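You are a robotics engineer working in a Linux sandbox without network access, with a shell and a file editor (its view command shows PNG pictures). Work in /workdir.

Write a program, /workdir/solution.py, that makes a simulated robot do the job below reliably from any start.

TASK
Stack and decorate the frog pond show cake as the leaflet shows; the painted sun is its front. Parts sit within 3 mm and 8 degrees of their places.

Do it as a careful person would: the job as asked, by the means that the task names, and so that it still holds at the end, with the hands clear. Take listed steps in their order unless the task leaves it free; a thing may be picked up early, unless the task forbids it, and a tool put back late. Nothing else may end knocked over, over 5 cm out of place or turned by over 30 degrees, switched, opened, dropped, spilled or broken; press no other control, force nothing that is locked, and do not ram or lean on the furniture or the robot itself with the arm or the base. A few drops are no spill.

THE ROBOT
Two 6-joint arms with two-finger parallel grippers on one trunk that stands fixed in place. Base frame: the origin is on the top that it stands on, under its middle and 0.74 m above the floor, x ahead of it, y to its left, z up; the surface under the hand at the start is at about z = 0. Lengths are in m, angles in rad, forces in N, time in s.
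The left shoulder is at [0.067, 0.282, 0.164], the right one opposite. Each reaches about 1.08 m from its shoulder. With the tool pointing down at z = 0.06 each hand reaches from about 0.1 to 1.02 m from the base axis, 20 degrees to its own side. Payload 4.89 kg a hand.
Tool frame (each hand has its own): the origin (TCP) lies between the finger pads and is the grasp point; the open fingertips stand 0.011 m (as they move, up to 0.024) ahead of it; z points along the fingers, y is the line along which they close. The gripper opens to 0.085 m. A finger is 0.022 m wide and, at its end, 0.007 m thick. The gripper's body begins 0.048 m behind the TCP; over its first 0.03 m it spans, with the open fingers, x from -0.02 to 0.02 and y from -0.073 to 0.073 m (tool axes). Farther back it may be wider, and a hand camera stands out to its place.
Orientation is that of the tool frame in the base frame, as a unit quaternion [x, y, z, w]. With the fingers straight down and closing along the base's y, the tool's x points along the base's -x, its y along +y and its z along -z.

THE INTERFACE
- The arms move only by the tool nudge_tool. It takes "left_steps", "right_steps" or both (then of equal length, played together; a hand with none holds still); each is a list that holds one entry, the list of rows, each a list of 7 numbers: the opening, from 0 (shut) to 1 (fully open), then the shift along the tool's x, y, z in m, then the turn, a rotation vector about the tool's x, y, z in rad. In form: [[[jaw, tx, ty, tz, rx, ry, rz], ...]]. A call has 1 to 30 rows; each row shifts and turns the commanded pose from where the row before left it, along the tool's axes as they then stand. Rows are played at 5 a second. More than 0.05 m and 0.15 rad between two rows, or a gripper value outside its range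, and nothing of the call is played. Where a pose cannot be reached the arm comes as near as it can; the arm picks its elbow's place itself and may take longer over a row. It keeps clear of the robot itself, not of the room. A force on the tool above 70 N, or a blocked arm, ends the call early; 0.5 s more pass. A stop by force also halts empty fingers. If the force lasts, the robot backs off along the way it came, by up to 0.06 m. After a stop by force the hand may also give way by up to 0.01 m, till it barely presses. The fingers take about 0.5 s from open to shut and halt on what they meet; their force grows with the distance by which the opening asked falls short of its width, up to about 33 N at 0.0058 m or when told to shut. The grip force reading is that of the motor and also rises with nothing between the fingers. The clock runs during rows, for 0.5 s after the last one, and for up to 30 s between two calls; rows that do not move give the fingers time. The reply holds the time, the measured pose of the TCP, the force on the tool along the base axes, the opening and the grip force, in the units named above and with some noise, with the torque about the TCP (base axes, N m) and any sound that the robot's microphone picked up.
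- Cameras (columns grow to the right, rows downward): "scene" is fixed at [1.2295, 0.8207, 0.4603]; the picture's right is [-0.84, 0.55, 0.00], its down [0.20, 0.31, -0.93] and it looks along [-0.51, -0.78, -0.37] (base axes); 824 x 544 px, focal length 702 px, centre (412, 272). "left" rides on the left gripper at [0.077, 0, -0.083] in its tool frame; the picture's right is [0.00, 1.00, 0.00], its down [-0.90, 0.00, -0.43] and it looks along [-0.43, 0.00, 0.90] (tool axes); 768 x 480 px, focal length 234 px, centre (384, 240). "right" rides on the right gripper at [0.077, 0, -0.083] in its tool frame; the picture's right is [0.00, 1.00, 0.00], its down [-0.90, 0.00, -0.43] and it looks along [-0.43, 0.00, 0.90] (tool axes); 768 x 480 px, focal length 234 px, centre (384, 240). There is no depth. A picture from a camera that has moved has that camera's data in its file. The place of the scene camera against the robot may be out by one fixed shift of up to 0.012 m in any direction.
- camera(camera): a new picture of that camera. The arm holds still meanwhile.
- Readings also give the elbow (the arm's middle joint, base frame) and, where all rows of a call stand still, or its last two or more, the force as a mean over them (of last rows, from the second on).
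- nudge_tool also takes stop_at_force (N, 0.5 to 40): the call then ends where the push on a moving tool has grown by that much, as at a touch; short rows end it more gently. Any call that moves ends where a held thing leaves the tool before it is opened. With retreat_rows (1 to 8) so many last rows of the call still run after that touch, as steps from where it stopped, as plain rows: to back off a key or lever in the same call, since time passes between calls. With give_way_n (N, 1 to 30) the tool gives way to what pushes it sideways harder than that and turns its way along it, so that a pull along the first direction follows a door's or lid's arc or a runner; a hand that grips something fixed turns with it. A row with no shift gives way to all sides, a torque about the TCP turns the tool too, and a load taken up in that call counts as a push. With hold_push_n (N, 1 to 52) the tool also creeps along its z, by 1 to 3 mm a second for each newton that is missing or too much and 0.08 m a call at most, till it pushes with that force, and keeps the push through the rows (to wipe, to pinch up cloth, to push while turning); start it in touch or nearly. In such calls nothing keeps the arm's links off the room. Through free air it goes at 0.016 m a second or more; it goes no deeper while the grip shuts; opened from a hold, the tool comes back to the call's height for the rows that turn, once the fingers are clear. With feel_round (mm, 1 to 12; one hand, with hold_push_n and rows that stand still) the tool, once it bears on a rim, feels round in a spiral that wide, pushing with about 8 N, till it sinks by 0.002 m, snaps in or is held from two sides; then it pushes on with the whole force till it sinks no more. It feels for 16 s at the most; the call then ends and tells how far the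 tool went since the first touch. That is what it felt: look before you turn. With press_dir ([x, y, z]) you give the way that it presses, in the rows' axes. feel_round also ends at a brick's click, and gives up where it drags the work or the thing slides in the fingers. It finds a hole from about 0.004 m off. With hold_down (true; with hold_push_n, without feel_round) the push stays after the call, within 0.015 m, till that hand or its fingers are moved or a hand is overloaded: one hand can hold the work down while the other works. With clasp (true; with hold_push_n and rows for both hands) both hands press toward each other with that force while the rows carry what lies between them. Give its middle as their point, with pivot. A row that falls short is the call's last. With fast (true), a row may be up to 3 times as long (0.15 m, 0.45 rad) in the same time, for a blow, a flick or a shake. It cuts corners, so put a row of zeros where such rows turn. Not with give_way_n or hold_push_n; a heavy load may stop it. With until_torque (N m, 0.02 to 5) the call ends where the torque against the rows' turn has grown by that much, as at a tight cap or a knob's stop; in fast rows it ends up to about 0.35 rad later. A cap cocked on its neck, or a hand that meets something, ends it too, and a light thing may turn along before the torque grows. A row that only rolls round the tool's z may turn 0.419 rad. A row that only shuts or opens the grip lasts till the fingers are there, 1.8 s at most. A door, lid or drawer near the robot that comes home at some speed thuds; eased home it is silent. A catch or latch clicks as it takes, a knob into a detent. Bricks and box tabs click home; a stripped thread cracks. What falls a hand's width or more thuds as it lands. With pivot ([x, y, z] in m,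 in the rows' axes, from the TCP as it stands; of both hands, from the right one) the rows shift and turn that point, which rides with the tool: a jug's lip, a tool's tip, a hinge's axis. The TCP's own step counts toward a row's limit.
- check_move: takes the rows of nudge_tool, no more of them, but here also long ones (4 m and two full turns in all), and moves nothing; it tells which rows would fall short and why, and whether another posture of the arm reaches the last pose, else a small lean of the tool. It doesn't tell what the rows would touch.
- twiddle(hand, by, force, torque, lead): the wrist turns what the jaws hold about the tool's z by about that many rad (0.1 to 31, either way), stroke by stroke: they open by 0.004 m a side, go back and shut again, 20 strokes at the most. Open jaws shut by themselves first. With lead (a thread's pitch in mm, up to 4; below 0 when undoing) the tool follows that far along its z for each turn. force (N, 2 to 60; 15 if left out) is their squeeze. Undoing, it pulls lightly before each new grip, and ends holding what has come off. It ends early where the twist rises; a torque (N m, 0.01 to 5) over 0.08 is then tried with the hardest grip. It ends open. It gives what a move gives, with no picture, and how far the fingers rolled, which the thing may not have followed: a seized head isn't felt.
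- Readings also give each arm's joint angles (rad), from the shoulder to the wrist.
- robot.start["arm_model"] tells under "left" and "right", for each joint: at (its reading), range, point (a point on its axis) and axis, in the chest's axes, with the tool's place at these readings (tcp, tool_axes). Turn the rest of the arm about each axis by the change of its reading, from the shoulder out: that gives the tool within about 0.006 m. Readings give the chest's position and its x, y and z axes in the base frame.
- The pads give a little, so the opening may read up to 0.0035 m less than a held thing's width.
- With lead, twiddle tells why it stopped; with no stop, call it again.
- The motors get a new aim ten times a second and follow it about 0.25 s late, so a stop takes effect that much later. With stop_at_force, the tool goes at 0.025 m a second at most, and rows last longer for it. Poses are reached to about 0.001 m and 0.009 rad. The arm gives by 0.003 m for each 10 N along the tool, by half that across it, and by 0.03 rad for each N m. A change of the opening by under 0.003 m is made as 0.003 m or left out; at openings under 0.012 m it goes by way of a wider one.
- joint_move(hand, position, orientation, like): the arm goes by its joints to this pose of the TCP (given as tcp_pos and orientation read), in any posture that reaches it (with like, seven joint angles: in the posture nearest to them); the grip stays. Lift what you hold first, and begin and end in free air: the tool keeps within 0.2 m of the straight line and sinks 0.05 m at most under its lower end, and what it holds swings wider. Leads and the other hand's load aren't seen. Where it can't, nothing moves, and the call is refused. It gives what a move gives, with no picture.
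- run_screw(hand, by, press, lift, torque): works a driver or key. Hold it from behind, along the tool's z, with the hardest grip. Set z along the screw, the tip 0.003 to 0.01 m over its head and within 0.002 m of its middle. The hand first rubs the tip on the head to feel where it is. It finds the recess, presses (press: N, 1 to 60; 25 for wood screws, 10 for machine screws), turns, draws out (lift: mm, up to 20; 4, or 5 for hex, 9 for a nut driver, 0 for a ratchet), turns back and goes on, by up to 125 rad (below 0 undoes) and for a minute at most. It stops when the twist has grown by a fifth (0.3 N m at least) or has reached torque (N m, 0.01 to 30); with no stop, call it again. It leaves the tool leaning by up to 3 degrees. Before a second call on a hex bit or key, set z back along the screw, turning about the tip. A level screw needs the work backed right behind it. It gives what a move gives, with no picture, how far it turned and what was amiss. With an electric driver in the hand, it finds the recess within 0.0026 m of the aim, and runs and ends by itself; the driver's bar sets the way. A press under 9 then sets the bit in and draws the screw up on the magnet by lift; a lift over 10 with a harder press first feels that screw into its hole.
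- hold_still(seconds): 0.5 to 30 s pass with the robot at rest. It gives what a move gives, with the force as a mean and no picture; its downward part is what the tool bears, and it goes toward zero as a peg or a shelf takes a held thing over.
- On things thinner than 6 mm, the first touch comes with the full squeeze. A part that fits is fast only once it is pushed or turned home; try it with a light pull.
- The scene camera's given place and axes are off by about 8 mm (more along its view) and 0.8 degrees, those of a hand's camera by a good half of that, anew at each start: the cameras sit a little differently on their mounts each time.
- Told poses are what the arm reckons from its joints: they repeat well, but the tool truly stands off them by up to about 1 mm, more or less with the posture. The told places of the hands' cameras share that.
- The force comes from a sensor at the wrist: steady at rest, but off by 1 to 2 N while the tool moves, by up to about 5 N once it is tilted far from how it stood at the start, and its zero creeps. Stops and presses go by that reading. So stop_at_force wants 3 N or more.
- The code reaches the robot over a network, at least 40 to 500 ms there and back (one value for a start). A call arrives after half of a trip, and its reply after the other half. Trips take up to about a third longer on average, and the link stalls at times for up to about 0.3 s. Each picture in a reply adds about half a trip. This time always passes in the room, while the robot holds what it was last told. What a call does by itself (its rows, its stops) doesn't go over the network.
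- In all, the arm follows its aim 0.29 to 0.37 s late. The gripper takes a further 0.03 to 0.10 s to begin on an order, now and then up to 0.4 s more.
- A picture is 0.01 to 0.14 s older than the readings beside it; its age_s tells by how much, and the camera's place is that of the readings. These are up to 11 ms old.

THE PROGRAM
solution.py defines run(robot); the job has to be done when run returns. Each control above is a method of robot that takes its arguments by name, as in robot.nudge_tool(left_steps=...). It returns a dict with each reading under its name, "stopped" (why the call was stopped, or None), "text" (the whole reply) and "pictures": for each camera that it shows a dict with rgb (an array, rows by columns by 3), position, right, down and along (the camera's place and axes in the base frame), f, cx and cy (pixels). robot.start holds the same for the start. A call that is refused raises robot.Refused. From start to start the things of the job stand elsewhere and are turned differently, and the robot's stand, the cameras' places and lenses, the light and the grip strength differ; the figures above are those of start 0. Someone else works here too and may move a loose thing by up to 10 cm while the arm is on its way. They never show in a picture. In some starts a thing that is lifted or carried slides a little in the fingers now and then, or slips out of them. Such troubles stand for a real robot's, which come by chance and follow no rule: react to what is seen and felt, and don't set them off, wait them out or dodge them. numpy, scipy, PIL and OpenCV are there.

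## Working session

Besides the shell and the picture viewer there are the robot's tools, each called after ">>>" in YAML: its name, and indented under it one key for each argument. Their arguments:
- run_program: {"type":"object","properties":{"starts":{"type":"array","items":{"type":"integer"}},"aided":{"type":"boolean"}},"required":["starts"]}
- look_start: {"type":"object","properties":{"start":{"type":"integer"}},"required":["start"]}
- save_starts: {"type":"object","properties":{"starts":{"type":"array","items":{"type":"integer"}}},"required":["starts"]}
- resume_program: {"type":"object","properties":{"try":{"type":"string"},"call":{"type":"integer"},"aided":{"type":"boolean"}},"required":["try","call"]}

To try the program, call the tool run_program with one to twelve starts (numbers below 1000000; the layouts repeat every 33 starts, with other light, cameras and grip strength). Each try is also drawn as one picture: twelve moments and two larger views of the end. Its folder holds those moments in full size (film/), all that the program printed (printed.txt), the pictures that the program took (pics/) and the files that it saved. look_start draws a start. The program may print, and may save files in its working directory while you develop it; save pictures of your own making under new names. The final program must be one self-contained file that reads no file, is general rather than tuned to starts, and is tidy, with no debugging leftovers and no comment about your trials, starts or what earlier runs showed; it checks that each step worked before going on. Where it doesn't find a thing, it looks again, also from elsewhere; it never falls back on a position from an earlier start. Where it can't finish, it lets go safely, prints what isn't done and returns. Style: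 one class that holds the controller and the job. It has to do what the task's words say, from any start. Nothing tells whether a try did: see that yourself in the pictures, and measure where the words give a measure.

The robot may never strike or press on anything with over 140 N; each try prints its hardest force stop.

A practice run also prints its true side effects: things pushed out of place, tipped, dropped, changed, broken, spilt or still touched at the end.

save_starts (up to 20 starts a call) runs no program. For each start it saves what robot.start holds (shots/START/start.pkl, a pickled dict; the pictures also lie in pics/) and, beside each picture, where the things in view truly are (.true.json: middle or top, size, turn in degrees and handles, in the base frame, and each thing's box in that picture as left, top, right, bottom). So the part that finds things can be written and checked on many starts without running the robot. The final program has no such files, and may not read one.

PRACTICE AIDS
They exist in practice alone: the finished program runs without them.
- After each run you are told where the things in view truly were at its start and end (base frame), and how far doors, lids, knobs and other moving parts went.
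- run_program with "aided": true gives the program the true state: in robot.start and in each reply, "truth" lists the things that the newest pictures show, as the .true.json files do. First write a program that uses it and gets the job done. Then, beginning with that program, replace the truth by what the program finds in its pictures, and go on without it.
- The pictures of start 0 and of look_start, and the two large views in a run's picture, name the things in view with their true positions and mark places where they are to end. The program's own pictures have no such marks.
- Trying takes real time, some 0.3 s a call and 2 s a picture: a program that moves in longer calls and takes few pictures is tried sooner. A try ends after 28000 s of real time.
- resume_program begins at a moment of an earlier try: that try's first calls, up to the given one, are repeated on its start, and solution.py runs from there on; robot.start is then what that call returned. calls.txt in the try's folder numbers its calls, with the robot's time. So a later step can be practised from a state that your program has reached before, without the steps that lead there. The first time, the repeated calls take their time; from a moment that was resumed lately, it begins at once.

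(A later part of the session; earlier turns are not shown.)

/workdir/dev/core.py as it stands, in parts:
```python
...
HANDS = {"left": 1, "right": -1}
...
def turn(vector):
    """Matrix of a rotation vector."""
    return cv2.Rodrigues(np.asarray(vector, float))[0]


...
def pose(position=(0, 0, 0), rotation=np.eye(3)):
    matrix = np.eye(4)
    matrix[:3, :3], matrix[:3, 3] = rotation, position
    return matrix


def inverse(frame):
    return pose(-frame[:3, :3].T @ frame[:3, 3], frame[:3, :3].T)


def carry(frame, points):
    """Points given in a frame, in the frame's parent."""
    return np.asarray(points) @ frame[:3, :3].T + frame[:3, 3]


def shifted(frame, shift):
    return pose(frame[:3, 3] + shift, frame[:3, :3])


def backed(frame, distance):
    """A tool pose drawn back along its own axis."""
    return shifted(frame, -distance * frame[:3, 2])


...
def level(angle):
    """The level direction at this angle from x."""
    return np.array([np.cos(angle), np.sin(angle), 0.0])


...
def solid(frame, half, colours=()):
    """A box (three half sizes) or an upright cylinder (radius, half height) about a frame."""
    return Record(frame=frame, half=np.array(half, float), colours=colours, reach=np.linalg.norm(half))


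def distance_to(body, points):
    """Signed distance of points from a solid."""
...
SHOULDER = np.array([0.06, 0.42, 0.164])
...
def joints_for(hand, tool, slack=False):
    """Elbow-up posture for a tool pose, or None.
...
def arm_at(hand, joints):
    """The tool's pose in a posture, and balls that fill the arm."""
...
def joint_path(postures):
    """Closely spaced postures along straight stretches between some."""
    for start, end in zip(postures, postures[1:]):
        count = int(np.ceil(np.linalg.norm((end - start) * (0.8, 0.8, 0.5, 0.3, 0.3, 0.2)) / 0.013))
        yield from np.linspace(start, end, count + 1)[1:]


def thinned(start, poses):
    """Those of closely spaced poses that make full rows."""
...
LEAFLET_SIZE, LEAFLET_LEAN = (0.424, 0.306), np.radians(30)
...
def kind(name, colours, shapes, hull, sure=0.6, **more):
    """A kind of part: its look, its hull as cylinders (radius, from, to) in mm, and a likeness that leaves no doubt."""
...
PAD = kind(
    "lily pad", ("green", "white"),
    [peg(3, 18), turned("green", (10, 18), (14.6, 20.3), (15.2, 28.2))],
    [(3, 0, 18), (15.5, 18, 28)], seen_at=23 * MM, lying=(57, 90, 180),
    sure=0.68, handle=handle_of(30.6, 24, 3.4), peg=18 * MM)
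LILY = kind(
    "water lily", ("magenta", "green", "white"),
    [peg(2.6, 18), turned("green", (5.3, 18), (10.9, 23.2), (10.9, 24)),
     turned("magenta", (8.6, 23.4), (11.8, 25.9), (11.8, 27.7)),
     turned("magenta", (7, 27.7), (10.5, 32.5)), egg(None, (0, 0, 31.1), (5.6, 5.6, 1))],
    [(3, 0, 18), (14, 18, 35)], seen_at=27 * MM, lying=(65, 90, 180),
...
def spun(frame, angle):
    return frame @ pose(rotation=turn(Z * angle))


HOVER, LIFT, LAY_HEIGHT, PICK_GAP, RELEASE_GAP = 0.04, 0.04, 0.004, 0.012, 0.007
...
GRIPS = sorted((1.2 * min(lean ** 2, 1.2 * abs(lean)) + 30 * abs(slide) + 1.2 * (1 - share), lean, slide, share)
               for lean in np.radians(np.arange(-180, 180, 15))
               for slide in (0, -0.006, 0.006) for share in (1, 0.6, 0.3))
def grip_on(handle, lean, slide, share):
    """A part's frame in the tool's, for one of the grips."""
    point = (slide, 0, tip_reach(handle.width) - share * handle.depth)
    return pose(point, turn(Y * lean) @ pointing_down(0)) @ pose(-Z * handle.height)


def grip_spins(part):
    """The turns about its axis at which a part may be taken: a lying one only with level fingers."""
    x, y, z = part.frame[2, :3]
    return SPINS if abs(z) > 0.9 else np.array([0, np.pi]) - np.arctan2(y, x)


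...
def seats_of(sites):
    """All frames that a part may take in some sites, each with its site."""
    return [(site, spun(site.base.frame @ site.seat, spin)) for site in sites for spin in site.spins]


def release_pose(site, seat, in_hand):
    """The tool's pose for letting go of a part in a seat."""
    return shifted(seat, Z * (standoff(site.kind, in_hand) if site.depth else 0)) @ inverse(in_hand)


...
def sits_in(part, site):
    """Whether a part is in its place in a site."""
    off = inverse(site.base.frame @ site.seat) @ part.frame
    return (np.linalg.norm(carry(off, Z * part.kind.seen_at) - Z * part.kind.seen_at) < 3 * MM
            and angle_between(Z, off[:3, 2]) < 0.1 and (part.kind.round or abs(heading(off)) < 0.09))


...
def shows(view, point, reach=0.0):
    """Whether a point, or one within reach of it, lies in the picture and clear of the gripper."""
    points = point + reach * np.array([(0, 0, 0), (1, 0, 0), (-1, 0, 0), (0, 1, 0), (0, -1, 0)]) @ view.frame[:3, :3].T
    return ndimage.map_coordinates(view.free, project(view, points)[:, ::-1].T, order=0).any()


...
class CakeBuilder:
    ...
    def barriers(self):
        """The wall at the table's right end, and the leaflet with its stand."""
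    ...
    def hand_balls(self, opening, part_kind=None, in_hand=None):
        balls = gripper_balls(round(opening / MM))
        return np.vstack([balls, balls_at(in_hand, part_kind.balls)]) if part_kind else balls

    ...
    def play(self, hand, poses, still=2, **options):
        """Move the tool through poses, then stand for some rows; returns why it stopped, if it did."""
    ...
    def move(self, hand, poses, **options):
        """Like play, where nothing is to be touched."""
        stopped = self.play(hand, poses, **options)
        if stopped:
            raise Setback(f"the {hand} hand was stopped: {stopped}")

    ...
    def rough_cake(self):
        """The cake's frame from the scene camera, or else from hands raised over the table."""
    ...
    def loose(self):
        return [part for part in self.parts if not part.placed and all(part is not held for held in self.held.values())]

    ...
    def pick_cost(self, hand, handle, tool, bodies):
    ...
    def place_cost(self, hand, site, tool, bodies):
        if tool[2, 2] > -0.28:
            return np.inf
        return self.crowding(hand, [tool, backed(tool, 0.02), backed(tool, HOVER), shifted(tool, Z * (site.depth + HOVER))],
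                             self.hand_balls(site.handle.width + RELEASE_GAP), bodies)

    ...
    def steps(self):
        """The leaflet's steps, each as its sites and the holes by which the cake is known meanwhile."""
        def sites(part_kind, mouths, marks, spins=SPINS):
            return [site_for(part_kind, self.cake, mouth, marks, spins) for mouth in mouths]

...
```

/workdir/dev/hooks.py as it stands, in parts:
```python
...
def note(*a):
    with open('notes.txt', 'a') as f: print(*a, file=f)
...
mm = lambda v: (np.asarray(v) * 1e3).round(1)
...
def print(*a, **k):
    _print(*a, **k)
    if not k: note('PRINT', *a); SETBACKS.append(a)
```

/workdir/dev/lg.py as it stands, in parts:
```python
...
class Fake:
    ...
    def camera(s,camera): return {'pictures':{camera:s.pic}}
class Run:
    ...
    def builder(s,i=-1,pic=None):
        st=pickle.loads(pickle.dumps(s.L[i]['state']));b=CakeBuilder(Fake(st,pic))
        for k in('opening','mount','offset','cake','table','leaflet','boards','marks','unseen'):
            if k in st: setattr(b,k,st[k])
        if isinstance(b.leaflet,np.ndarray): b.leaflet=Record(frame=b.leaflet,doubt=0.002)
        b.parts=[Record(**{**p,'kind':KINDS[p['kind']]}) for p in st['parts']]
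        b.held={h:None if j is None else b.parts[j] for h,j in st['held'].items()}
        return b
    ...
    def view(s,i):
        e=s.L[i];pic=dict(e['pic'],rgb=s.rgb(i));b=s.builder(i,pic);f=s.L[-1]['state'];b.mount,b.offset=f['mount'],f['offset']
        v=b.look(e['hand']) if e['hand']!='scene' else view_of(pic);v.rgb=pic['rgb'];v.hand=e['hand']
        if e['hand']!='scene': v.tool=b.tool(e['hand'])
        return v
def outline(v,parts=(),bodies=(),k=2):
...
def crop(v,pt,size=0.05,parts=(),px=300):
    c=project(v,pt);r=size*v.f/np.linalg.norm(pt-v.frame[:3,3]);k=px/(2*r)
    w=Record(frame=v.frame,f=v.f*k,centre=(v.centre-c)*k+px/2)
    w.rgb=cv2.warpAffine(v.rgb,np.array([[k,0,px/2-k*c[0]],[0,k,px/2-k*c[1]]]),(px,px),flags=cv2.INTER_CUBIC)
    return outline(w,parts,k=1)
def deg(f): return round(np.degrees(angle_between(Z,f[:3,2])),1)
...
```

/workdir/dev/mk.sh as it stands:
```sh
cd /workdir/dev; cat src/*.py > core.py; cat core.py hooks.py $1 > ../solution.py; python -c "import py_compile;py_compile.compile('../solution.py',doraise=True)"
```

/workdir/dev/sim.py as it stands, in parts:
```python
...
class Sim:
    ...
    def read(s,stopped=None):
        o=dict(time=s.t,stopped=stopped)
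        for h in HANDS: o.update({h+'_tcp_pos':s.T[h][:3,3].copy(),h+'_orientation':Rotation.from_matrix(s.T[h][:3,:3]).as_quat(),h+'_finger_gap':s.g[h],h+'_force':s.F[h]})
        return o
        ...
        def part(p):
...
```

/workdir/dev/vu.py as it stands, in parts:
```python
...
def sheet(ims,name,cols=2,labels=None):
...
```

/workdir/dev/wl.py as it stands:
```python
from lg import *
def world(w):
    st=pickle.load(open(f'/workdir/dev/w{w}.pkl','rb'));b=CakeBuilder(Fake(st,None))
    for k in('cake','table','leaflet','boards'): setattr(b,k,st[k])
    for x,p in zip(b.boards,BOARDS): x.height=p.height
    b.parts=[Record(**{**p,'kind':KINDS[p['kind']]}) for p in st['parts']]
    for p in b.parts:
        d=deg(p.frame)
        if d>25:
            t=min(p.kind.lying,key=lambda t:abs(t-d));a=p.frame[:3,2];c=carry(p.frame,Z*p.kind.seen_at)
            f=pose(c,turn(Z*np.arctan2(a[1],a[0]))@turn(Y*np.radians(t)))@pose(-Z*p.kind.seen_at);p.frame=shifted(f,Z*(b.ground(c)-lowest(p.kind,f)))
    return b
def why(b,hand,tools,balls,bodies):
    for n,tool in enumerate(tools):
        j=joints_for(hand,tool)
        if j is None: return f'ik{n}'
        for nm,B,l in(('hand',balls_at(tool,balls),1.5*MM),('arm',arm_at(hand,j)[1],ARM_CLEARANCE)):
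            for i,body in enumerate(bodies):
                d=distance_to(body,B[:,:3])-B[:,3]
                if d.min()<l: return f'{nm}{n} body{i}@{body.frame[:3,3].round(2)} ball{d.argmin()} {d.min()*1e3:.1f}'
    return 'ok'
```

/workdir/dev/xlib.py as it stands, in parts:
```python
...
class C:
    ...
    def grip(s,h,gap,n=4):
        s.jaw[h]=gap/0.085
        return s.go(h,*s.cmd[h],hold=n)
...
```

View /workdir/runs/011_start43/film.png

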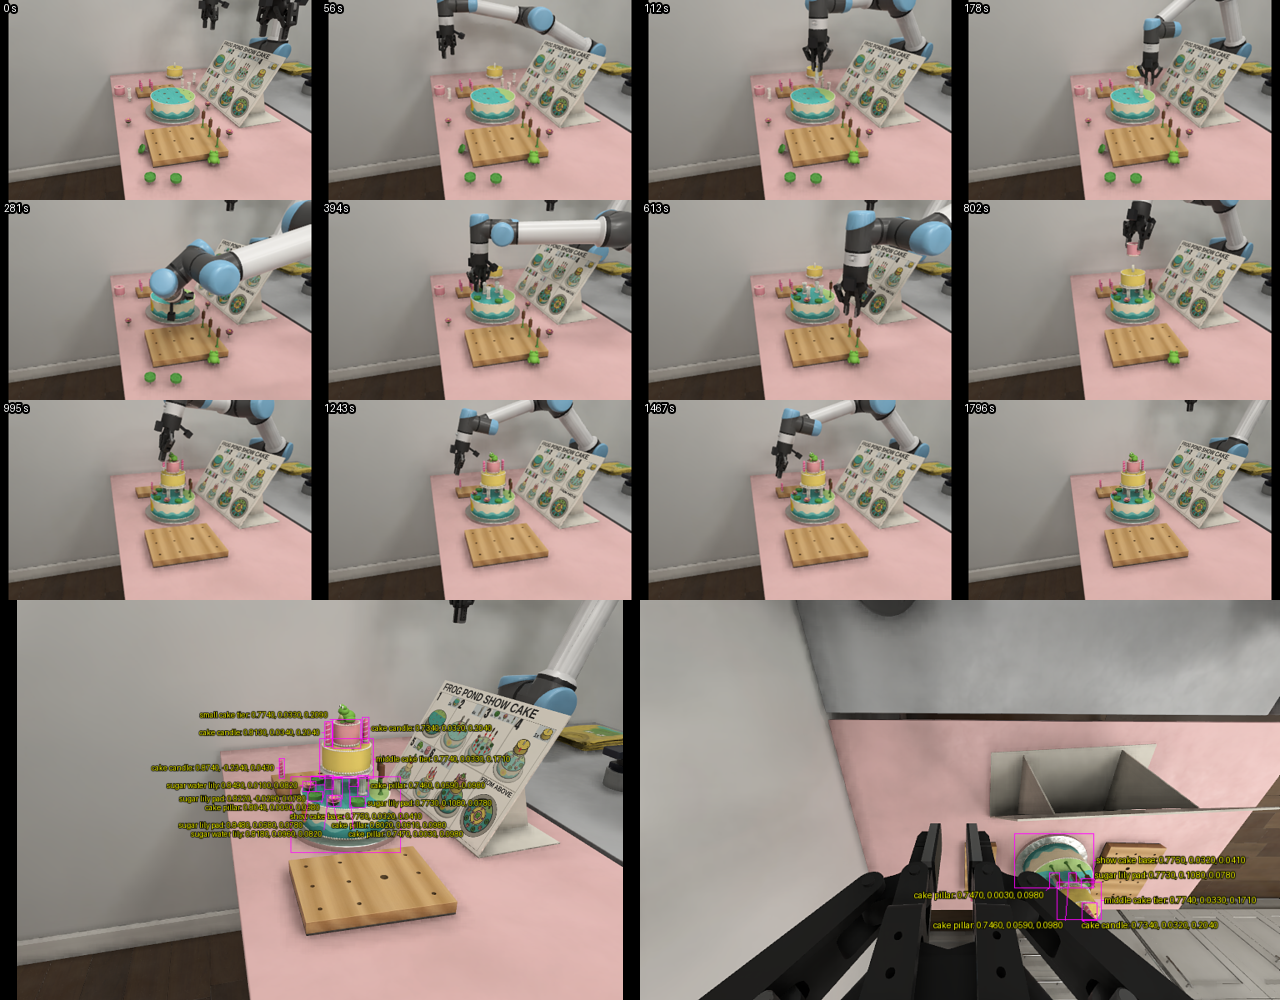

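```bash
cd /workdir/dev; cat > a6.py <<'E'
from lg import *
r=Run('011_start43')
print([(i,r.L[i]['n']) for i in range(76,86)])
b=r.builder(78);B=b.barriers()[1:]
ims=[]
for i in range(0,17):
    if r.L[i]['hand']=='right' and len(ims)<1: ims.append(outline(r.view(i),bodies=B,k=1.6));print(i)
ims.append(outline(r.view(1),bodies=B,k=1.6))
sheet(ims,'a1',1)
E
python a6.py; sed -n 350,356p ../runs/011_start43/calls.txt
```

```text
[(76, 348), (77, 350), (78, 352), (79, 357), (80, 359), (81, 364), (82, 366), (83, 371), (84, 373), (85, 382)]
8
350 741.0 s camera
351 744.0 s nudge_tool
352 744.1 s camera
353 746.3 s nudge_tool
354 749.4 s nudge_tool
355 751.8 s nudge_tool
356 754.7 s nudge_tool
```

View /workdir/v/a1.png

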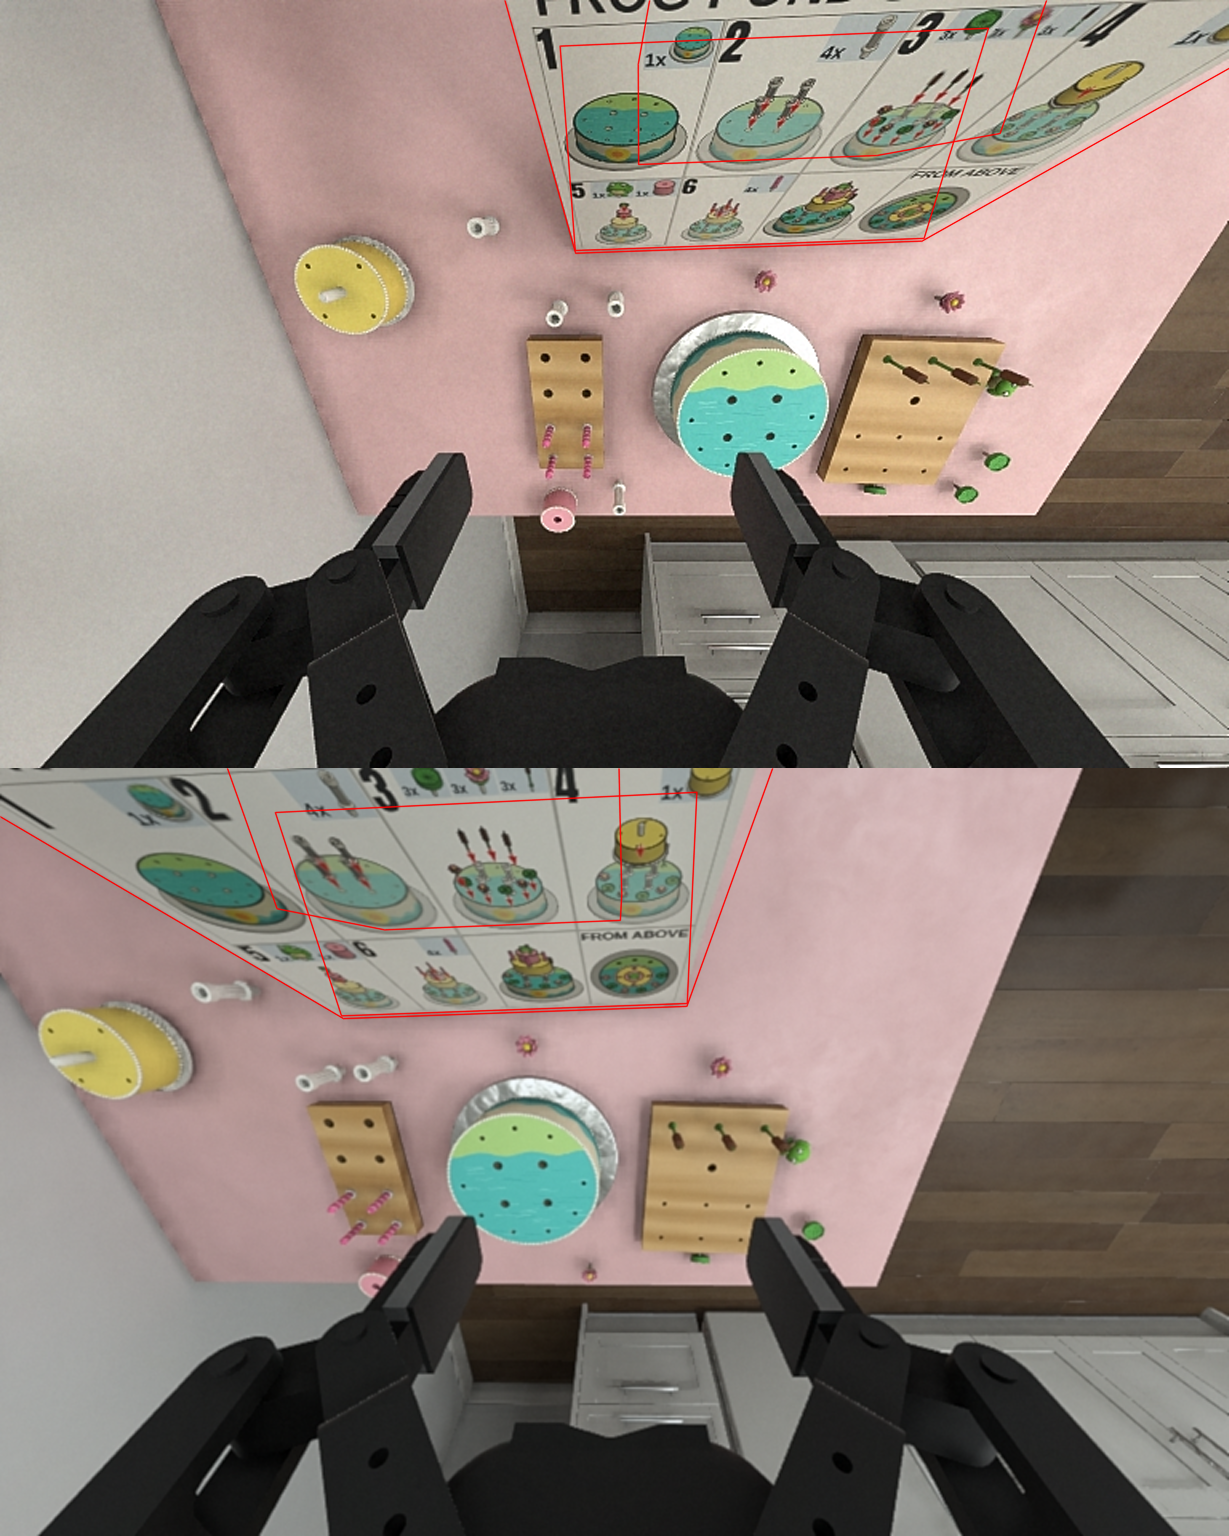

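```bash
cd /workdir/dev; cat > a7.py <<'E'
from lg import *
rows=[]
for d in sorted(glob.glob('/workdir/runs/01[01]_start*')):
    r=Run(os.path.basename(d));b=r.builder()
    if b.leaflet is None or not hasattr(b.leaflet,'doubt'): continue
    sheet_=b.leaflet.frame@pose(rotation=turn(-Y*LEAFLET_LEAN))
    E=carry(sheet_,np.array([(0,y,0.306) for y in np.linspace(-.212,.212,43)]+[(0,s*.212,z) for s in (-1,1) for z in np.linspace(0.15,.306,16)]))
    P=[];prev={}
    for i,e in enumerate(r.L):
        st=e['state']
        for h in HANDS:
            tool=pose(st['reading'][h+'_tcp_pos'],Rotation.from_quat(st['reading'][h+'_orientation']).as_matrix());P.append((h,tool,i,'pic'))
            j=st['held'][h]
            if j is not None and 'as_picked' in st['parts'][j] and prev.get(h) is None:
                P.append((h,st['parts'][j]['frame']@inverse(st['parts'][j]['as_picked']),i,'pick'))
            if j is None and prev.get(h) is not None and len(st['parts'])>prev[h] and 'in_hand' in st['parts'][prev[h]]:
                P.append((h,st['parts'][prev[h]]['frame']@inverse(st['parts'][prev[h]]['in_hand']),i,'put'))
            prev[h]=j
    for h,tool,i,w in P:
        j=joints_for(h,tool,slack=True)
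        if j is None: continue
        s=HANDS[h];ahead=level(j[0]);inw=-s*level(j[0]+np.pi/2);ax=ahead*np.sin(j[1])+Z*np.cos(j[1]);Q=E-SHOULDER*(1,s,1)
        u=Q@ax;n=Q@inw;v=Q@np.cross(ax,inw);rad=np.hypot(np.maximum(u-0.425,0),v)
        dd=np.hypot(np.maximum(n-0.2,0),np.maximum(rad-0.058,0));k=dd.argmin()
        rows.append((round(dd[k]*1e3),os.path.basename(d),h,i,w,'inward',round(n[k]*1e3),'radial',round(rad[k]*1e3),'along',round(u[k]*1e3)))
rows.sort()
for x in rows[:28]: print(*x)
E
python a7.py
```

```text
0 011_start36 right 38 pick inward 165 radial 48 along 400
0 011_start38 left 45 pick inward 195 radial 24 along 321
0 011_start38 left 104 pick inward 197 radial 47 along 471
0 011_start38 left 113 pick inward 198 radial 47 along 471
0 011_start39 left 108 pick inward 195 radial 28 along 448
0 011_start39 left 150 pick inward 200 radial 24 along 446
0 011_start40 left 15 pic inward 194 radial 54 along 113
0 011_start40 left 35 pic inward 3 radial 54 along 184
0 011_start40 left 35 pick inward 194 radial 11 along 111
0 011_start40 left 36 pic inward 14 radial 58 along 195
0 011_start40 left 36 put inward 19 radial 56 along 195
0 011_start40 right 39 pick inward 134 radial 45 along 357
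0 011_start41 left 97 pick inward 8 radial 57 along 445
0 011_start43 left 35 pick inward 191 radial 45 along 362
0 011_start45 left 18 pic inward 195 radial 45 along 273
0 011_start45 left 49 pick inward 64 radial 57 along 332
2 011_start43 left 34 pic inward 192 radial 60 along 360
3 011_start40 left 16 pic inward 200 radial 61 along 115
4 011_start34 left 7 pic inward 177 radial 62 along 179
4 011_start39 left 54 pic inward -6 radial 62 along 350
4 011_start45 left 45 pick inward 204 radial 44 along 266
5 011_start36 left 108 pick inward 200 radial 63 along 366
5 011_start40 left 33 pic inward 195 radial 63 along 108
6 011_start34 right 25 pic inward 195 radial 64 along 167
6 011_start37 right 27 pick inward 174 radial 64 along 362
6 011_start39 left 158 pic inward 48 radial 64 along 347
7 011_start38 left 64 pick inward 195 radial 65 along 322
7 011_start39 left 7 pic inward 49 radial 65 along 347
```

```bash
cd /workdir/dev; python - <<'E'
s=open('a7.py').read()
s=s.replace("dd=np.hypot(np.maximum(n-0.2,0),np.maximum(rad-0.058,0));k=dd.argmin()","dd=np.hypot(np.maximum(np.abs(n-0.138)-0.06,0),np.maximum(np.hypot(u-0.425,v)-0.058,0));k=dd.argmin()")
s=s.replace("'radial',round(rad[k]*1e3),'along',round(u[k]*1e3))","'v',round(v[k]*1e3),'along',round(u[k]*1e3),'j',j[:3].round(2))")
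s=s.replace("for x in rows[:28]: print(*x)","""for x in rows[:16]: print(*x)
print()
for x in [x for x in rows if x[2]=='right'][:8]: print(*x)
print()
for x in sorted([x for x in rows if x[2]=='right'],key=lambda x:-x[-1][1])[:12]: print(*x)""").replace("rows.sort()","rows.sort(key=lambda x:x[0])")
open('a7.py','w').write(s)
E
python a7.py; ls ../runs/011_start43/film/07_802s.png
```

```text
0 011_start36 right 38 pick inward 165 v -48 along 400 j [0.29 1.2  0.59]
0 011_start38 left 104 pick inward 197 v -11 along 471 j [-0.45  1.38  0.  ]
0 011_start38 left 113 pick inward 189 v -12 along 467 j [-0.45  1.38  0.  ]
0 011_start39 left 108 pick inward 195 v -16 along 448 j [-0.47  1.38  0.  ]
0 011_start39 left 150 pick inward 190 v -12 along 442 j [-0.46  1.37  0.  ]
0 011_start40 right 39 pick inward 172 v 40 along 390 j [0.78 1.41 0.35]
15 011_start35 right 55 pick inward 177 v -73 along 424 j [0.32 1.16 0.74]
15 011_start42 left 68 pick inward 213 v 47 along 428 j [-0.03  1.54  1.59]
16 011_start42 right 33 pick inward 81 v -68 along 397 j [0.29 1.15 0.85]
19 011_start43 left 35 pick inward 191 v 45 along 362 j [0.   1.17 0.56]
23 010_start3 left 7 pic inward 77 v 78 along 405 j [-0.19  1.13  0.29]
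23 011_start43 right 85 pick inward 218 v -54 along 381 j [0.02 1.16 0.61]
24 011_start35 left 59 pick inward 80 v 77 along 395 j [-0.21  1.13  0.69]
25 011_start43 left 52 pick inward 110 v 75 along 390 j [-0.22  1.12  0.83]
27 010_start2 left 7 pic inward 85 v 79 along 392 j [-0.19  1.12  0.32]
28 010_start9 left 7 pic inward 160 v 78 along 388 j [-0.19  1.11  0.32]

0 011_start36 right 38 pick inward 165 v -48 along 400 j [0.29 1.2  0.59]
0 011_start40 right 39 pick inward 172 v 40 along 390 j [0.78 1.41 0.35]
15 011_start35 right 55 pick inward 177 v -73 along 424 j [0.32 1.16 0.74]
16 011_start42 right 33 pick inward 81 v -68 along 397 j [0.29 1.15 0.85]
23 011_start43 right 85 pick inward 218 v -54 along 381 j [0.02 1.16 0.61]
30 011_start37 right 27 pick inward 204 v -68 along 369 j [0.15 1.12 0.62]
31 011_start37 right 14 pic inward 200 v -76 along 378 j [0.19 1.11 0.33]
32 010_start18 right 14 pic inward 194 v -86 along 398 j [0.19 1.11 0.34]

136 011_start36 right 26 pick inward 259 v 171 along 369 j [0.   2.09 0.  ]
0 011_start40 right 39 pick inward 172 v 40 along 390 j [0.78 1.41 0.35]
70 011_start40 right 38 pic inward 229 v -30 along 308 j [0.46 1.23 0.61]
0 011_start36 right 38 pick inward 165 v -48 along 400 j [0.29 1.2  0.59]
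15 011_start35 right 55 pick inward 177 v -73 along 424 j [0.32 1.16 0.74]
23 011_start43 right 85 pick inward 218 v -54 along 381 j [0.02 1.16 0.61]
16 011_start42 right 33 pick inward 81 v -68 along 397 j [0.29 1.15 0.85]
30 011_start37 right 27 pick inward 204 v -68 along 369 j [0.15 1.12 0.62]
49 011_start39 right 27 pick inward 234 v -61 along 356 j [0.23 1.12 0.62]
50 011_start45 right 79 pick inward 227 v -56 along 343 j [0.13 1.12 0.81]
66 011_start38 right 29 pick inward 255 v -91 along 421 j [0.31 1.12 0.74]
109 011_start38 right 14 pic inward 303 v -78 along 391 j [0.19 1.12 0.32]
../runs/011_start43/film/07_802s.png
```

```bash
cd /workdir/dev; cat >> wl.py <<'E'
import collections,re
def short(w): return re.sub(r' ball\d+ .*','',w)
def pick_why(b,hand,part,handle=None):
    handle=handle or part.kind.handle;bodies=b.bodies(part);ok=collections.defaultdict(list);bad=collections.Counter()
    for effort,*grip in GRIPS:
        st=grip_on(handle,*grip)
        for spin in grip_spins(part):
            tool=part.frame@inverse(spun(st,spin))
            if tool[2,2]>-0.28: continue
            c=b.pick_cost(hand,handle,tool,bodies)
            if c<np.inf: ok[round(np.degrees(grip[0]))].append((round(c,1),round(grip[1]*1e3),grip[2],round(np.degrees(spin))))
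            else: bad[short(why(b,hand,[tool,backed(tool,0.02),backed(tool,HOVER),shifted(tool,Z*LIFT)],b.hand_balls(handle.width+PICK_GAP),bodies))]+=1
    print(hand,'pick ok:',{k:(len(v),min(v)) for k,v in ok.items()});print('   bad',bad.most_common(5));return ok
def place_why(b,hand,part,sites,leans):
    bodies=b.bodies(part)
    for lean in leans:
        bad=collections.Counter()
        for effort,*grip in GRIPS:
            if round(np.degrees(grip[0]))!=lean: continue
            st=grip_on(sites[0].handle,*grip)
            for site,seat in seats_of(sites):
                tool=release_pose(site,seat,st);c=b.place_cost(hand,site,tool,bodies)
                bad['OK' if c<np.inf else short(why(b,hand,[tool,backed(tool,0.02),backed(tool,HOVER),shifted(tool,Z*(site.depth+HOVER))],b.hand_balls(site.handle.width+RELEASE_GAP),bodies))]+=1
        print('  place lean',lean,'OK',bad['OK'],bad.most_common(4))
def open_sites(b,n):
    S=b.steps()[n][0]
    return [s for s in S if not any(p.placed and p.kind is s.kind and sits_in(p,s) for p in b.parts)]
E
cat > a8.py <<'E'
from wl import *
for s,n,k in ((34,1,PAD),(40,1,PAD),(37,2,LILY)):
    r=Run(f'011_start{s}');b=r.builder();S=open_sites(b,n)
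    print('==',s,'leaflet',b.leaflet.frame[:2,3],b.leaflet.doubt,[ (x.base.frame@x.seat)[:2,3] for x in S])
    for p in b.loose():
        if p.kind is k:
            print(p.frame[:3,3],deg(p.frame),p.frame[:3,2],p.score)
            for h in HANDS:
                ok=pick_why(b,h,p)
                if ok: place_why(b,h,p,S,sorted(ok,key=abs)[:5])
E
python a8.py
```

```text
== 34 leaflet [0.3363 0.0043] 0.0010807468734532755 [array([0.727 , 0.0424])]
[0.7663 0.3496 0.0016] 53.8 [0.5584 0.5824 0.5908] 0.7806439995765686
left pick ok: {}
   bad [('hand0 body13@[0.64 0.3  0.01]', 145), ('ik0', 18), ('hand0 body4@[ 0.52  0.05 -0.05]', 17)]
right pick ok: {}
   bad [('ik0', 162), ('hand0 body4@[ 0.52  0.05 -0.05]', 11), ('hand0 body13@[0.64 0.3  0.01]', 7)]
== 40 leaflet [0.3531 0.1378] 0.001335314842932922 [array([0.5846, 0.1325])]
[0.7463 0.3685 0.0006] 4.4 [ 0.0736 -0.0207  0.9971] 0.7093066859245301
left pick ok: {}
   bad [('arm0 body1@[0.28 0.13 0.13]', 1092), ('ik0', 424), ('hand0 body13@[0.6  0.32 0.01]', 416), ('hand0 body4@[ 0.49  0.06 -0.05]', 158), ('hand0 body70@[0.74 0.22 0.02]', 10)]
right pick ok: {}
   bad [('ik0', 1980), ('hand0 body4@[ 0.49  0.06 -0.05]', 52), ('hand0 body13@[0.6  0.32 0.01]', 47), ('arm0 body1@[0.28 0.13 0.13]', 21), ('hand0 body70@[0.74 0.22 0.02]', 5)]
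== 37 leaflet [0.5583 0.0004] 0.0012189178435375037 [array([0.8579, 0.0307])]
[0.9159 0.0254 0.0357] 177.2 [-0.0408  0.0255 -0.9988] 0.7094603776931763
left pick ok: {}
   bad [('ik0', 1467), ('hand0 body4@[ 0.69  0.06 -0.05]', 395), ('hand0 body5@[0.78 0.05 0.01]', 217), ('hand0 body6@[0.78 0.05 0.04]', 18), ('hand0 body55@[0.81 0.03 0.1 ]', 6)]
right pick ok: {}
   bad [('ik0', 1603), ('hand0 body4@[ 0.69  0.06 -0.05]', 332), ('hand0 body5@[0.78 0.05 0.01]', 142), ('hand0 body6@[0.78 0.05 0.04]', 29)]
```

```bash
cd /workdir/dev; cat > a9.py <<'E'
from wl import *
ims=[]
for s,k,pt in ((34,PAD,(0.775,0.359,0.01)),(40,PAD,(0.747,0.369,0.02)),(37,LILY,(0.915,0.026,0.02)),(44,PAD,(0.628,-0.03,0.02))):
    r=Run(f'011_start{s}');b=r.builder();pt=np.array(pt)
    c=[]
    for i in range(len(r.L)-2,0,-1):
        v=r.view(i)
        if shows(v,pt) and (s not in (37,44) or i>47): c.append((np.linalg.norm(v.frame[:3,3]-pt),i,v))
    c.sort(key=lambda x:x[0]);print([(round(d,2),i) for d,i,v in c[:4]])
    p=[p for p in b.parts if p.kind is k and np.linalg.norm(p.frame[:2,3]-pt[:2])<0.04]
    ims+=[crop(c[0][2],pt,0.07,p,400),crop(c[1][2],pt,0.22,[],400)]
sheet([ims[k] for k in (0,2,4,1,3,5)],'a1',3)
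E
python a9.py
```

```text
[(np.float64(0.25), 19), (np.float64(0.27), 20), (np.float64(0.28), 6), (np.float64(0.39), 7)]
[(np.float64(0.21), 34), (np.float64(0.24), 38), (np.float64(0.25), 37), (np.float64(0.26), 15)]
[(np.float64(0.24), 48), (np.float64(0.27), 49), (np.float64(0.29), 53), (np.float64(0.3), 56)]
[(np.float64(0.15), 79), (np.float64(0.15), 58), (np.float64(0.15), 73), (np.float64(0.15), 82)]
```

View /workdir/v/a1.png

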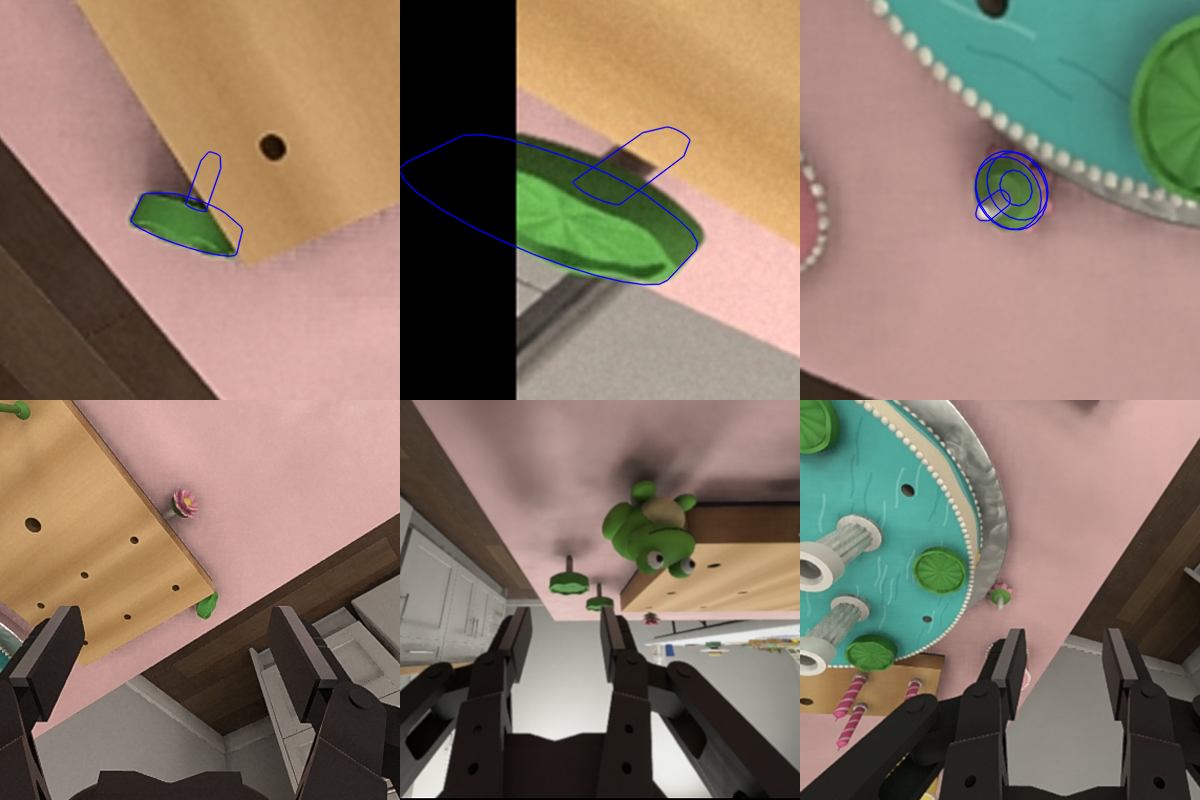

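```bash
cd /workdir/dev; python - <<'E'
from lg import *
out={}
for s in (43,40):
    r=Run(f'011_start{s}');b=r.builder();out[s]=(b.leaflet.frame.round(5).tolist(),b.cake.frame[:2,3].round(3).tolist())
open('m5.py','w').write(f'''
KNOWN={out!r}
def main(b):
    for hand in HANDS:
        tool=b.tool(hand);b.move(hand,[shifted(tool,Z*(0.45-tool[2,3]))],still=0)
    c=b.rough_cake();s=min(KNOWN,key=lambda s:np.linalg.norm(c[:2,3]-KNOWN[s][1]));L=np.array(KNOWN[s][0])
    note(b.robot.start['arm_model'])
    sheet_=L@pose(rotation=turn(-Y*LEAFLET_LEAN))
    def go(hand,*js):
        j0=joints_for(hand,b.tool(hand),slack=True)
        b.play(hand,thinned(b.tool(hand),[arm_at(hand,j)[0] for j in joint_path([j0,*js])]))
    for hand,bearings,l0,l1 in ((('right',(-0.044,-0.011,0.022,0.054,0.115,0.22,0.365),1.05,1.33),) if s==43 else (('left',(-0.2,0,0.3,0.6),0.35,1.0),)):
        side=HANDS[hand];C=carry(sheet_,np.array((0,side*0.212,0.306)))
        for bearing in bearings:
            J=lambda lean:np.array([bearing,lean,0.6,-1.4,0,0])
            if bearing==bearings[0]:
                j0=joints_for(hand,b.tool(hand),slack=True);go(hand,np.array([bearing,0.2,1.2,-0.6,0,0]),J(0.3))
            go(hand,J(l0))
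            for lean in np.arange(l0,l1,0.02):
                st=b.play(hand,[arm_at(hand,J(x))[0] for x in lean+np.linspace(0.005,0.02,4)],still=1)
                if st: break
            q=b.reading[hand+'_joint angles'];j=joints_for(hand,b.tool(hand),slack=True)
            ahead=level(j[0]);inw=-side*level(j[0]+np.pi/2);ax=ahead*np.sin(j[1])+Z*np.cos(j[1]);Q=C-SHOULDER*(1,side,1)
            arm=arm_at(hand,j)[1];body=solid(sheet_@pose((0,0,0.153)),(0.0,0.212,0.153),())
            note(hand,bearing,'cmd',round(lean+0.02,3),'q',q[:4],'inward',mm(Q@inw),'v',mm(Q@np.cross(ax,inw)),'along',mm(Q@ax),'model',mm((distance_to(body,arm[:,:3])-arm[:,3]).min()),st and st[:90])
            b.robot.camera(camera='scene')
            go(hand,J(l0))
''')
E
sh mk.sh m5.py
```

```text
(no output)
```

>>> run_program:
  starts: [43,40]

```text
start 43: the program ran to its end; ended at 223 s after 130 calls; force stops 0; side effects: none; picture: runs/012_start43/film.png
truly, at the start (base frame, m): show cake base middle [0.775, 0.032, 0.041], turned 92.0 degrees; middle cake tier middle [0.618, -0.456, 0.047], turned 45.0 degrees; small cake tier middle [0.986, -0.235, 0.023], turned 163.0 degrees; cake candle middle [0.876, -0.237, 0.043], turned 90.0 degrees; cake candle middle [0.876, -0.183, 0.043], turned 90.0 degrees; cake candle middle [0.822, -0.237, 0.043], turned 90.0 degrees; cake candle middle [0.822, -0.183, 0.043], turned 90.0 degrees; cake pillar middle [0.636, -0.143, 0.034], turned 146.0 degrees; cake pillar middle [0.648, -0.214, 0.034], turned 48.0 degrees; cake pillar middle [0.944, -0.136, 0.034], turned -162.0 degrees; cake pillar middle [0.55, -0.289, 0.034], turned 52.0 degrees; sugar lily pad middle [0.888, 0.452, 0.014], turned -148.0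 degrees; sugar lily pad middle [0.945, 0.287, 0.009], turned 66.0 degrees; sugar lily pad middle [0.953, 0.431, 0.014], turned -173.0 degrees; sugar water lily middle [0.612, 0.041, 0.018], turned -169.0 degrees; sugar water lily middle [0.637, 0.28, 0.018], turned 67.0 degrees
truly, at the end (base frame, m): show cake base middle [0.776, 0.033, 0.041], turned 92.0 degrees; middle cake tier middle [0.618, -0.456, 0.047], turned 45.0 degrees; small cake tier middle [0.986, -0.235, 0.023], turned 163.0 degrees; cake candle middle [0.876, -0.237, 0.043], turned 90.0 degrees; cake candle middle [0.876, -0.183, 0.043], turned 90.0 degrees; cake candle middle [0.822, -0.237, 0.043], turned 90.0 degrees; cake candle middle [0.822, -0.183, 0.043], turned 90.0 degrees; cake pillar middle [0.636, -0.143, 0.034], turned 146.0 degrees; cake pillar middle [0.648, -0.214, 0.034], turned 48.0 degrees; cake pillar middle [0.944, -0.136, 0.034], turned -162.0 degrees; cake pillar middle [0.55, -0.289, 0.034], turned 52.0 degrees; sugar lily pad middle [0.888, 0.452, 0.014], turned -148.0 degrees; sugar lily pad middle [0.945, 0.287, 0.009], turned 66.0 degrees; sugar lily pad middle [0.953, 0.431, 0.014], turned -173.0 degrees; sugar water lily middle [0.612, 0.041, 0.018], turned -169.0 degrees; sugar water lily middle [0.637, 0.28, 0.018], turned 67.0 degrees

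start 40: the program ran to its end; ended at 254 s after 125 calls; force stops 0; side effects: none; picture: runs/012_start40/film.png
truly, at the start (base frame, m): show cake base middle [0.585, 0.055, 0.041], turned 90.0 degrees; middle cake tier middle [0.435, -0.286, 0.047], turned -52.0 degrees; small cake tier middle [0.749, -0.381, 0.023], turned 111.0 degrees; cake candle middle [0.723, -0.187, 0.043], turned 88.0 degrees; cake candle middle [0.725, -0.133, 0.043], turned 88.0 degrees; cake candle middle [0.669, -0.185, 0.043], turned 88.0 degrees; cake candle middle [0.671, -0.131, 0.043], turned 88.0 degrees; cake pillar middle [0.41, 0.142, 0.034], turned 16.0 degrees; cake pillar middle [0.772, -0.065, 0.034], turned -106.0 degrees; cake pillar middle [0.779, -0.283, 0.034], turned -108.0 degrees; cake pillar middle [0.436, -0.083, 0.034], turned -104.0 degrees; sugar lily pad middle [0.778, 0.297, 0.014], turned 11.0 degrees; sugar lily pad middle [0.593, 0.48, 0.014], turned 155.0 degrees; sugar lily pad middle [0.747, 0.369, 0.014], turned -33.0 degrees; sugar water lily middle [0.661, 0.464, 0.018], turned -30.0 degrees; sugar water lily middle [0.741, 0.013, 0.018], turned 171.0 degrees
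truly, at the end (base frame, m): show cake base middle [0.585, 0.055, 0.041], turned 90.0 degrees; middle cake tier middle [0.435, -0.286, 0.047], turned -52.0 degrees; small cake tier middle [0.749, -0.381, 0.023], turned 111.0 degrees; cake candle middle [0.723, -0.187, 0.043], turned 88.0 degrees; cake candle middle [0.725, -0.133, 0.043], turned 88.0 degrees; cake candle middle [0.669, -0.185, 0.043], turned 88.0 degrees; cake candle middle [0.671, -0.131, 0.043], turned 88.0 degrees; cake pillar middle [0.42, 0.14, 0.034], turned 16.0 degrees; cake pillar middle [0.772, -0.065, 0.034], turned -106.0 degrees; cake pillar middle [0.779, -0.283, 0.034], turned -108.0 degrees; cake pillar middle [0.436, -0.083, 0.034], turned -104.0 degrees; sugar lily pad middle [0.778, 0.297, 0.014], turned 11.0 degrees; sugar lily pad middle [0.593, 0.48, 0.014], turned 155.0 degrees; sugar lily pad middle [0.747, 0.369, 0.014], turned -33.0 degrees; sugar water lily middle [0.661, 0.464, 0.018], turned -30.0 degrees; sugar water lily middle [0.741, 0.013, 0.018], turned 171.0 degrees
```

```bash
cd /workdir/dev; cut -c1-2200 ../runs/012_start43/notes.txt | grep -v "  call"; grep -v "  call" ../runs/012_start40/notes.txt | tail -n +2 | cut -c1-260
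```

```text
{'left': {'at': [0.02705, -0.04538, 0.0, 1.59645, 1.55055, 1.57132, 0.02705], 'range': [[-2.96706, 2.96706], [-1.65806, 1.95477], [0.0, 0.0], [0.03491, 2.86234], [-1.15192, 4.76475], [-2.96706, 2.96706], [-3.05433, 3.05433]], 'point': [[0.06, 0.42, 0.0], [0.0563, 0.2821, 0.0], [0.0563, 0.2821, 0.0], [0.0405, 0.4135, 0.4246], [0.4323, 0.4029, 0.4323], [0.4289, 0.276, 0.4323], [0.5288, 0.2733, 0.3323]], 'axis': [[0.0, 0.0, -1.0], [0.0271, 0.9996, 0.0], [0.0, 0.0, 0.0], [0.0271, 0.9996, 0.0], [-0.0271, -0.9996, 0.0], [0.9996, -0.0271, -0.0005], [0.0005, -0.0005, 1.0]], 'slides': [False, False, False, False, False, False, False], 'tcp': [0.5287, 0.2734, 0.1902], 'tool_axes': [[-1.0, 0.0, 0.0005], [0.0, 1.0, 0.0005], [-0.0005, 0.0005, -1.0]]}, 'right': {'at': [0.1665, -0.00122, 0.0, 1.6071, 1.60692, 1.56469, 0.17226], 'range': [[-2.96706, 2.96706], [-1.65806, 1.95477], [0.0, 0.0], [0.03491, 2.86234], [-1.15192, 4.76475], [-2.96706, 2.96706], [-3.05433, 3.05433]], 'point': [[0.06, -0.42, 0.0], [0.0371, -0.2839, 0.0], [0.0371, -0.2839, 0.0], [0.0583, -0.4132, 0.425], [0.4446, -0.3483, 0.4113], [0.4236, -0.223, 0.4113], [0.5222, -0.2058, 0.3115]], 'axis': [[0.0, 0.0, 1.0], [-0.1657, 0.9862, 0.0], [0.0, 0.0, 0.0], [-0.1657, 0.9862, 0.0], [0.1657, -0.9862, 0.0], [-0.9862, -0.1657, -0.0012], [0.0002, 0.0063, -1.0]], 'slides': [False, False, False, False, False, False, False], 'tcp': [0.5223, -0.2049, 0.1694], 'tool_axes': [[-1.0, 0.0058, -0.0002], [0.0058, 1.0, 0.0063], [0.0002, 0.0063, -1.0]]}}
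right -0.044 cmd 1.35 q [-0.044, 1.347, 0.0, 0.602] inward 242.4 v 19.6 along 369.0 model 42.9 None
right -0.011 cmd 1.35 q [-0.012, 1.346, 0.0, 0.606] inward 230.3 v 17.0 along 376.8 model 28.5 None
right 0.022 cmd 1.35 q [0.021, 1.337, 0.0, 0.592] inward 218.1 v 11.4 along 384.2 model 14.7 None
right 0.054 cmd 1.35 q [0.054, 1.323, 0.0, 0.581] inward 205.6 v 5.4 along 391.1 model 1.1 stopped in row 5 (right hand): the arm was blocked (forearm on something outside); the com
right 0.115 cmd 1.35 q [0.113, 1.309, 0.0, 0.6] inward 182.8 v -3.7 along 402.3 model -22.6 stopped in row 4 (right hand): the arm was blocked (forearm on something outside); the com
right 0.22 cmd 1.35 q [0.22, 1.311, 0.0, 0.593] inward 140.9 v -6.4 along 418.8 model -56.7 stopped in row 3 (right hand): the arm was blocked (upper arm on something outside); the c
right 0.365 cmd 1.35 q [0.365, 1.299, 0.0, 0.595] inward 80.7 v -16.1 along 434.2 model -45.5 stopped in row 2 (right hand): the arm was blocked (forearm on something outside); the com
cpu 1 sim 223.2 calls 130 pics 9
left -0.2 cmd 0.89 q [0.201, 0.874, 0.0, 0.606] inward 51.9 v 13.3 along 173.5 model -23.6 stopped in row 4 (left hand): the arm was blocked (upper arm on something outside); the co
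left 0 cmd 0.89 q [0.0, 0.88, 0.0, 0.602] inward 79.2 v 4.2 along 163.3 model -44.6 stopped in row 5 (left hand): the arm was blocked (upper arm on something outside); the co
left 0.3 cmd 0.79 q [-0.298, 0.784, 0.0, 0.604] inward 113.4 v -0.8 along 141.7 model -46.7 stopped in row 5 (left hand): the arm was blocked (upper arm on something outside); the co
left 0.6 cmd 1.01 q [-0.599, 1.014, 0.0, 0.597] inward 137.8 v -53.4 along 105.4 model -38.3 None
cpu 1 sim 253.7 calls 125 pics 6
```

View /workdir/runs/012_start40/film.png

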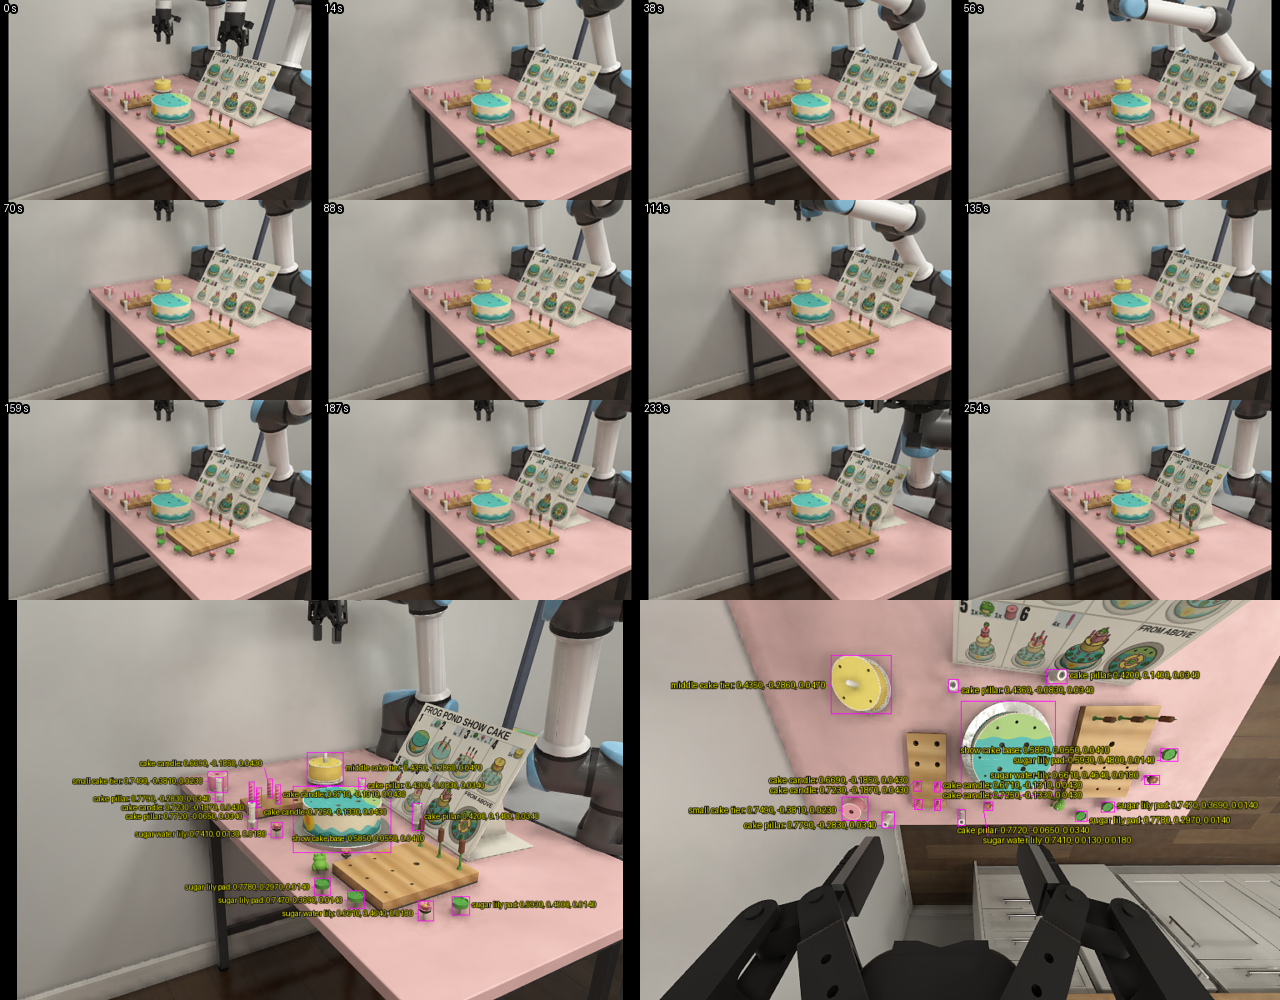

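```bash
cd /workdir/dev; cat > a10.py <<'E'
from lg import *
ims=[];lab=[]
for s in range(34,46):
    F=sorted(glob.glob(f'/workdir/runs/011_start{s}/film/*.png'))
    a,z=[np.array(Image.open(f).convert('L')) for f in (F[0],F[-1])]
    im=np.dstack([a,z,z]);h,w=a.shape
    ims.append(cv2.resize(im[:int(h*.8),int(w*.4):],(400,352)));lab.append(s)
sheet(ims,'a1',4,lab)
E
python a10.py
```

```text
(no output)
```

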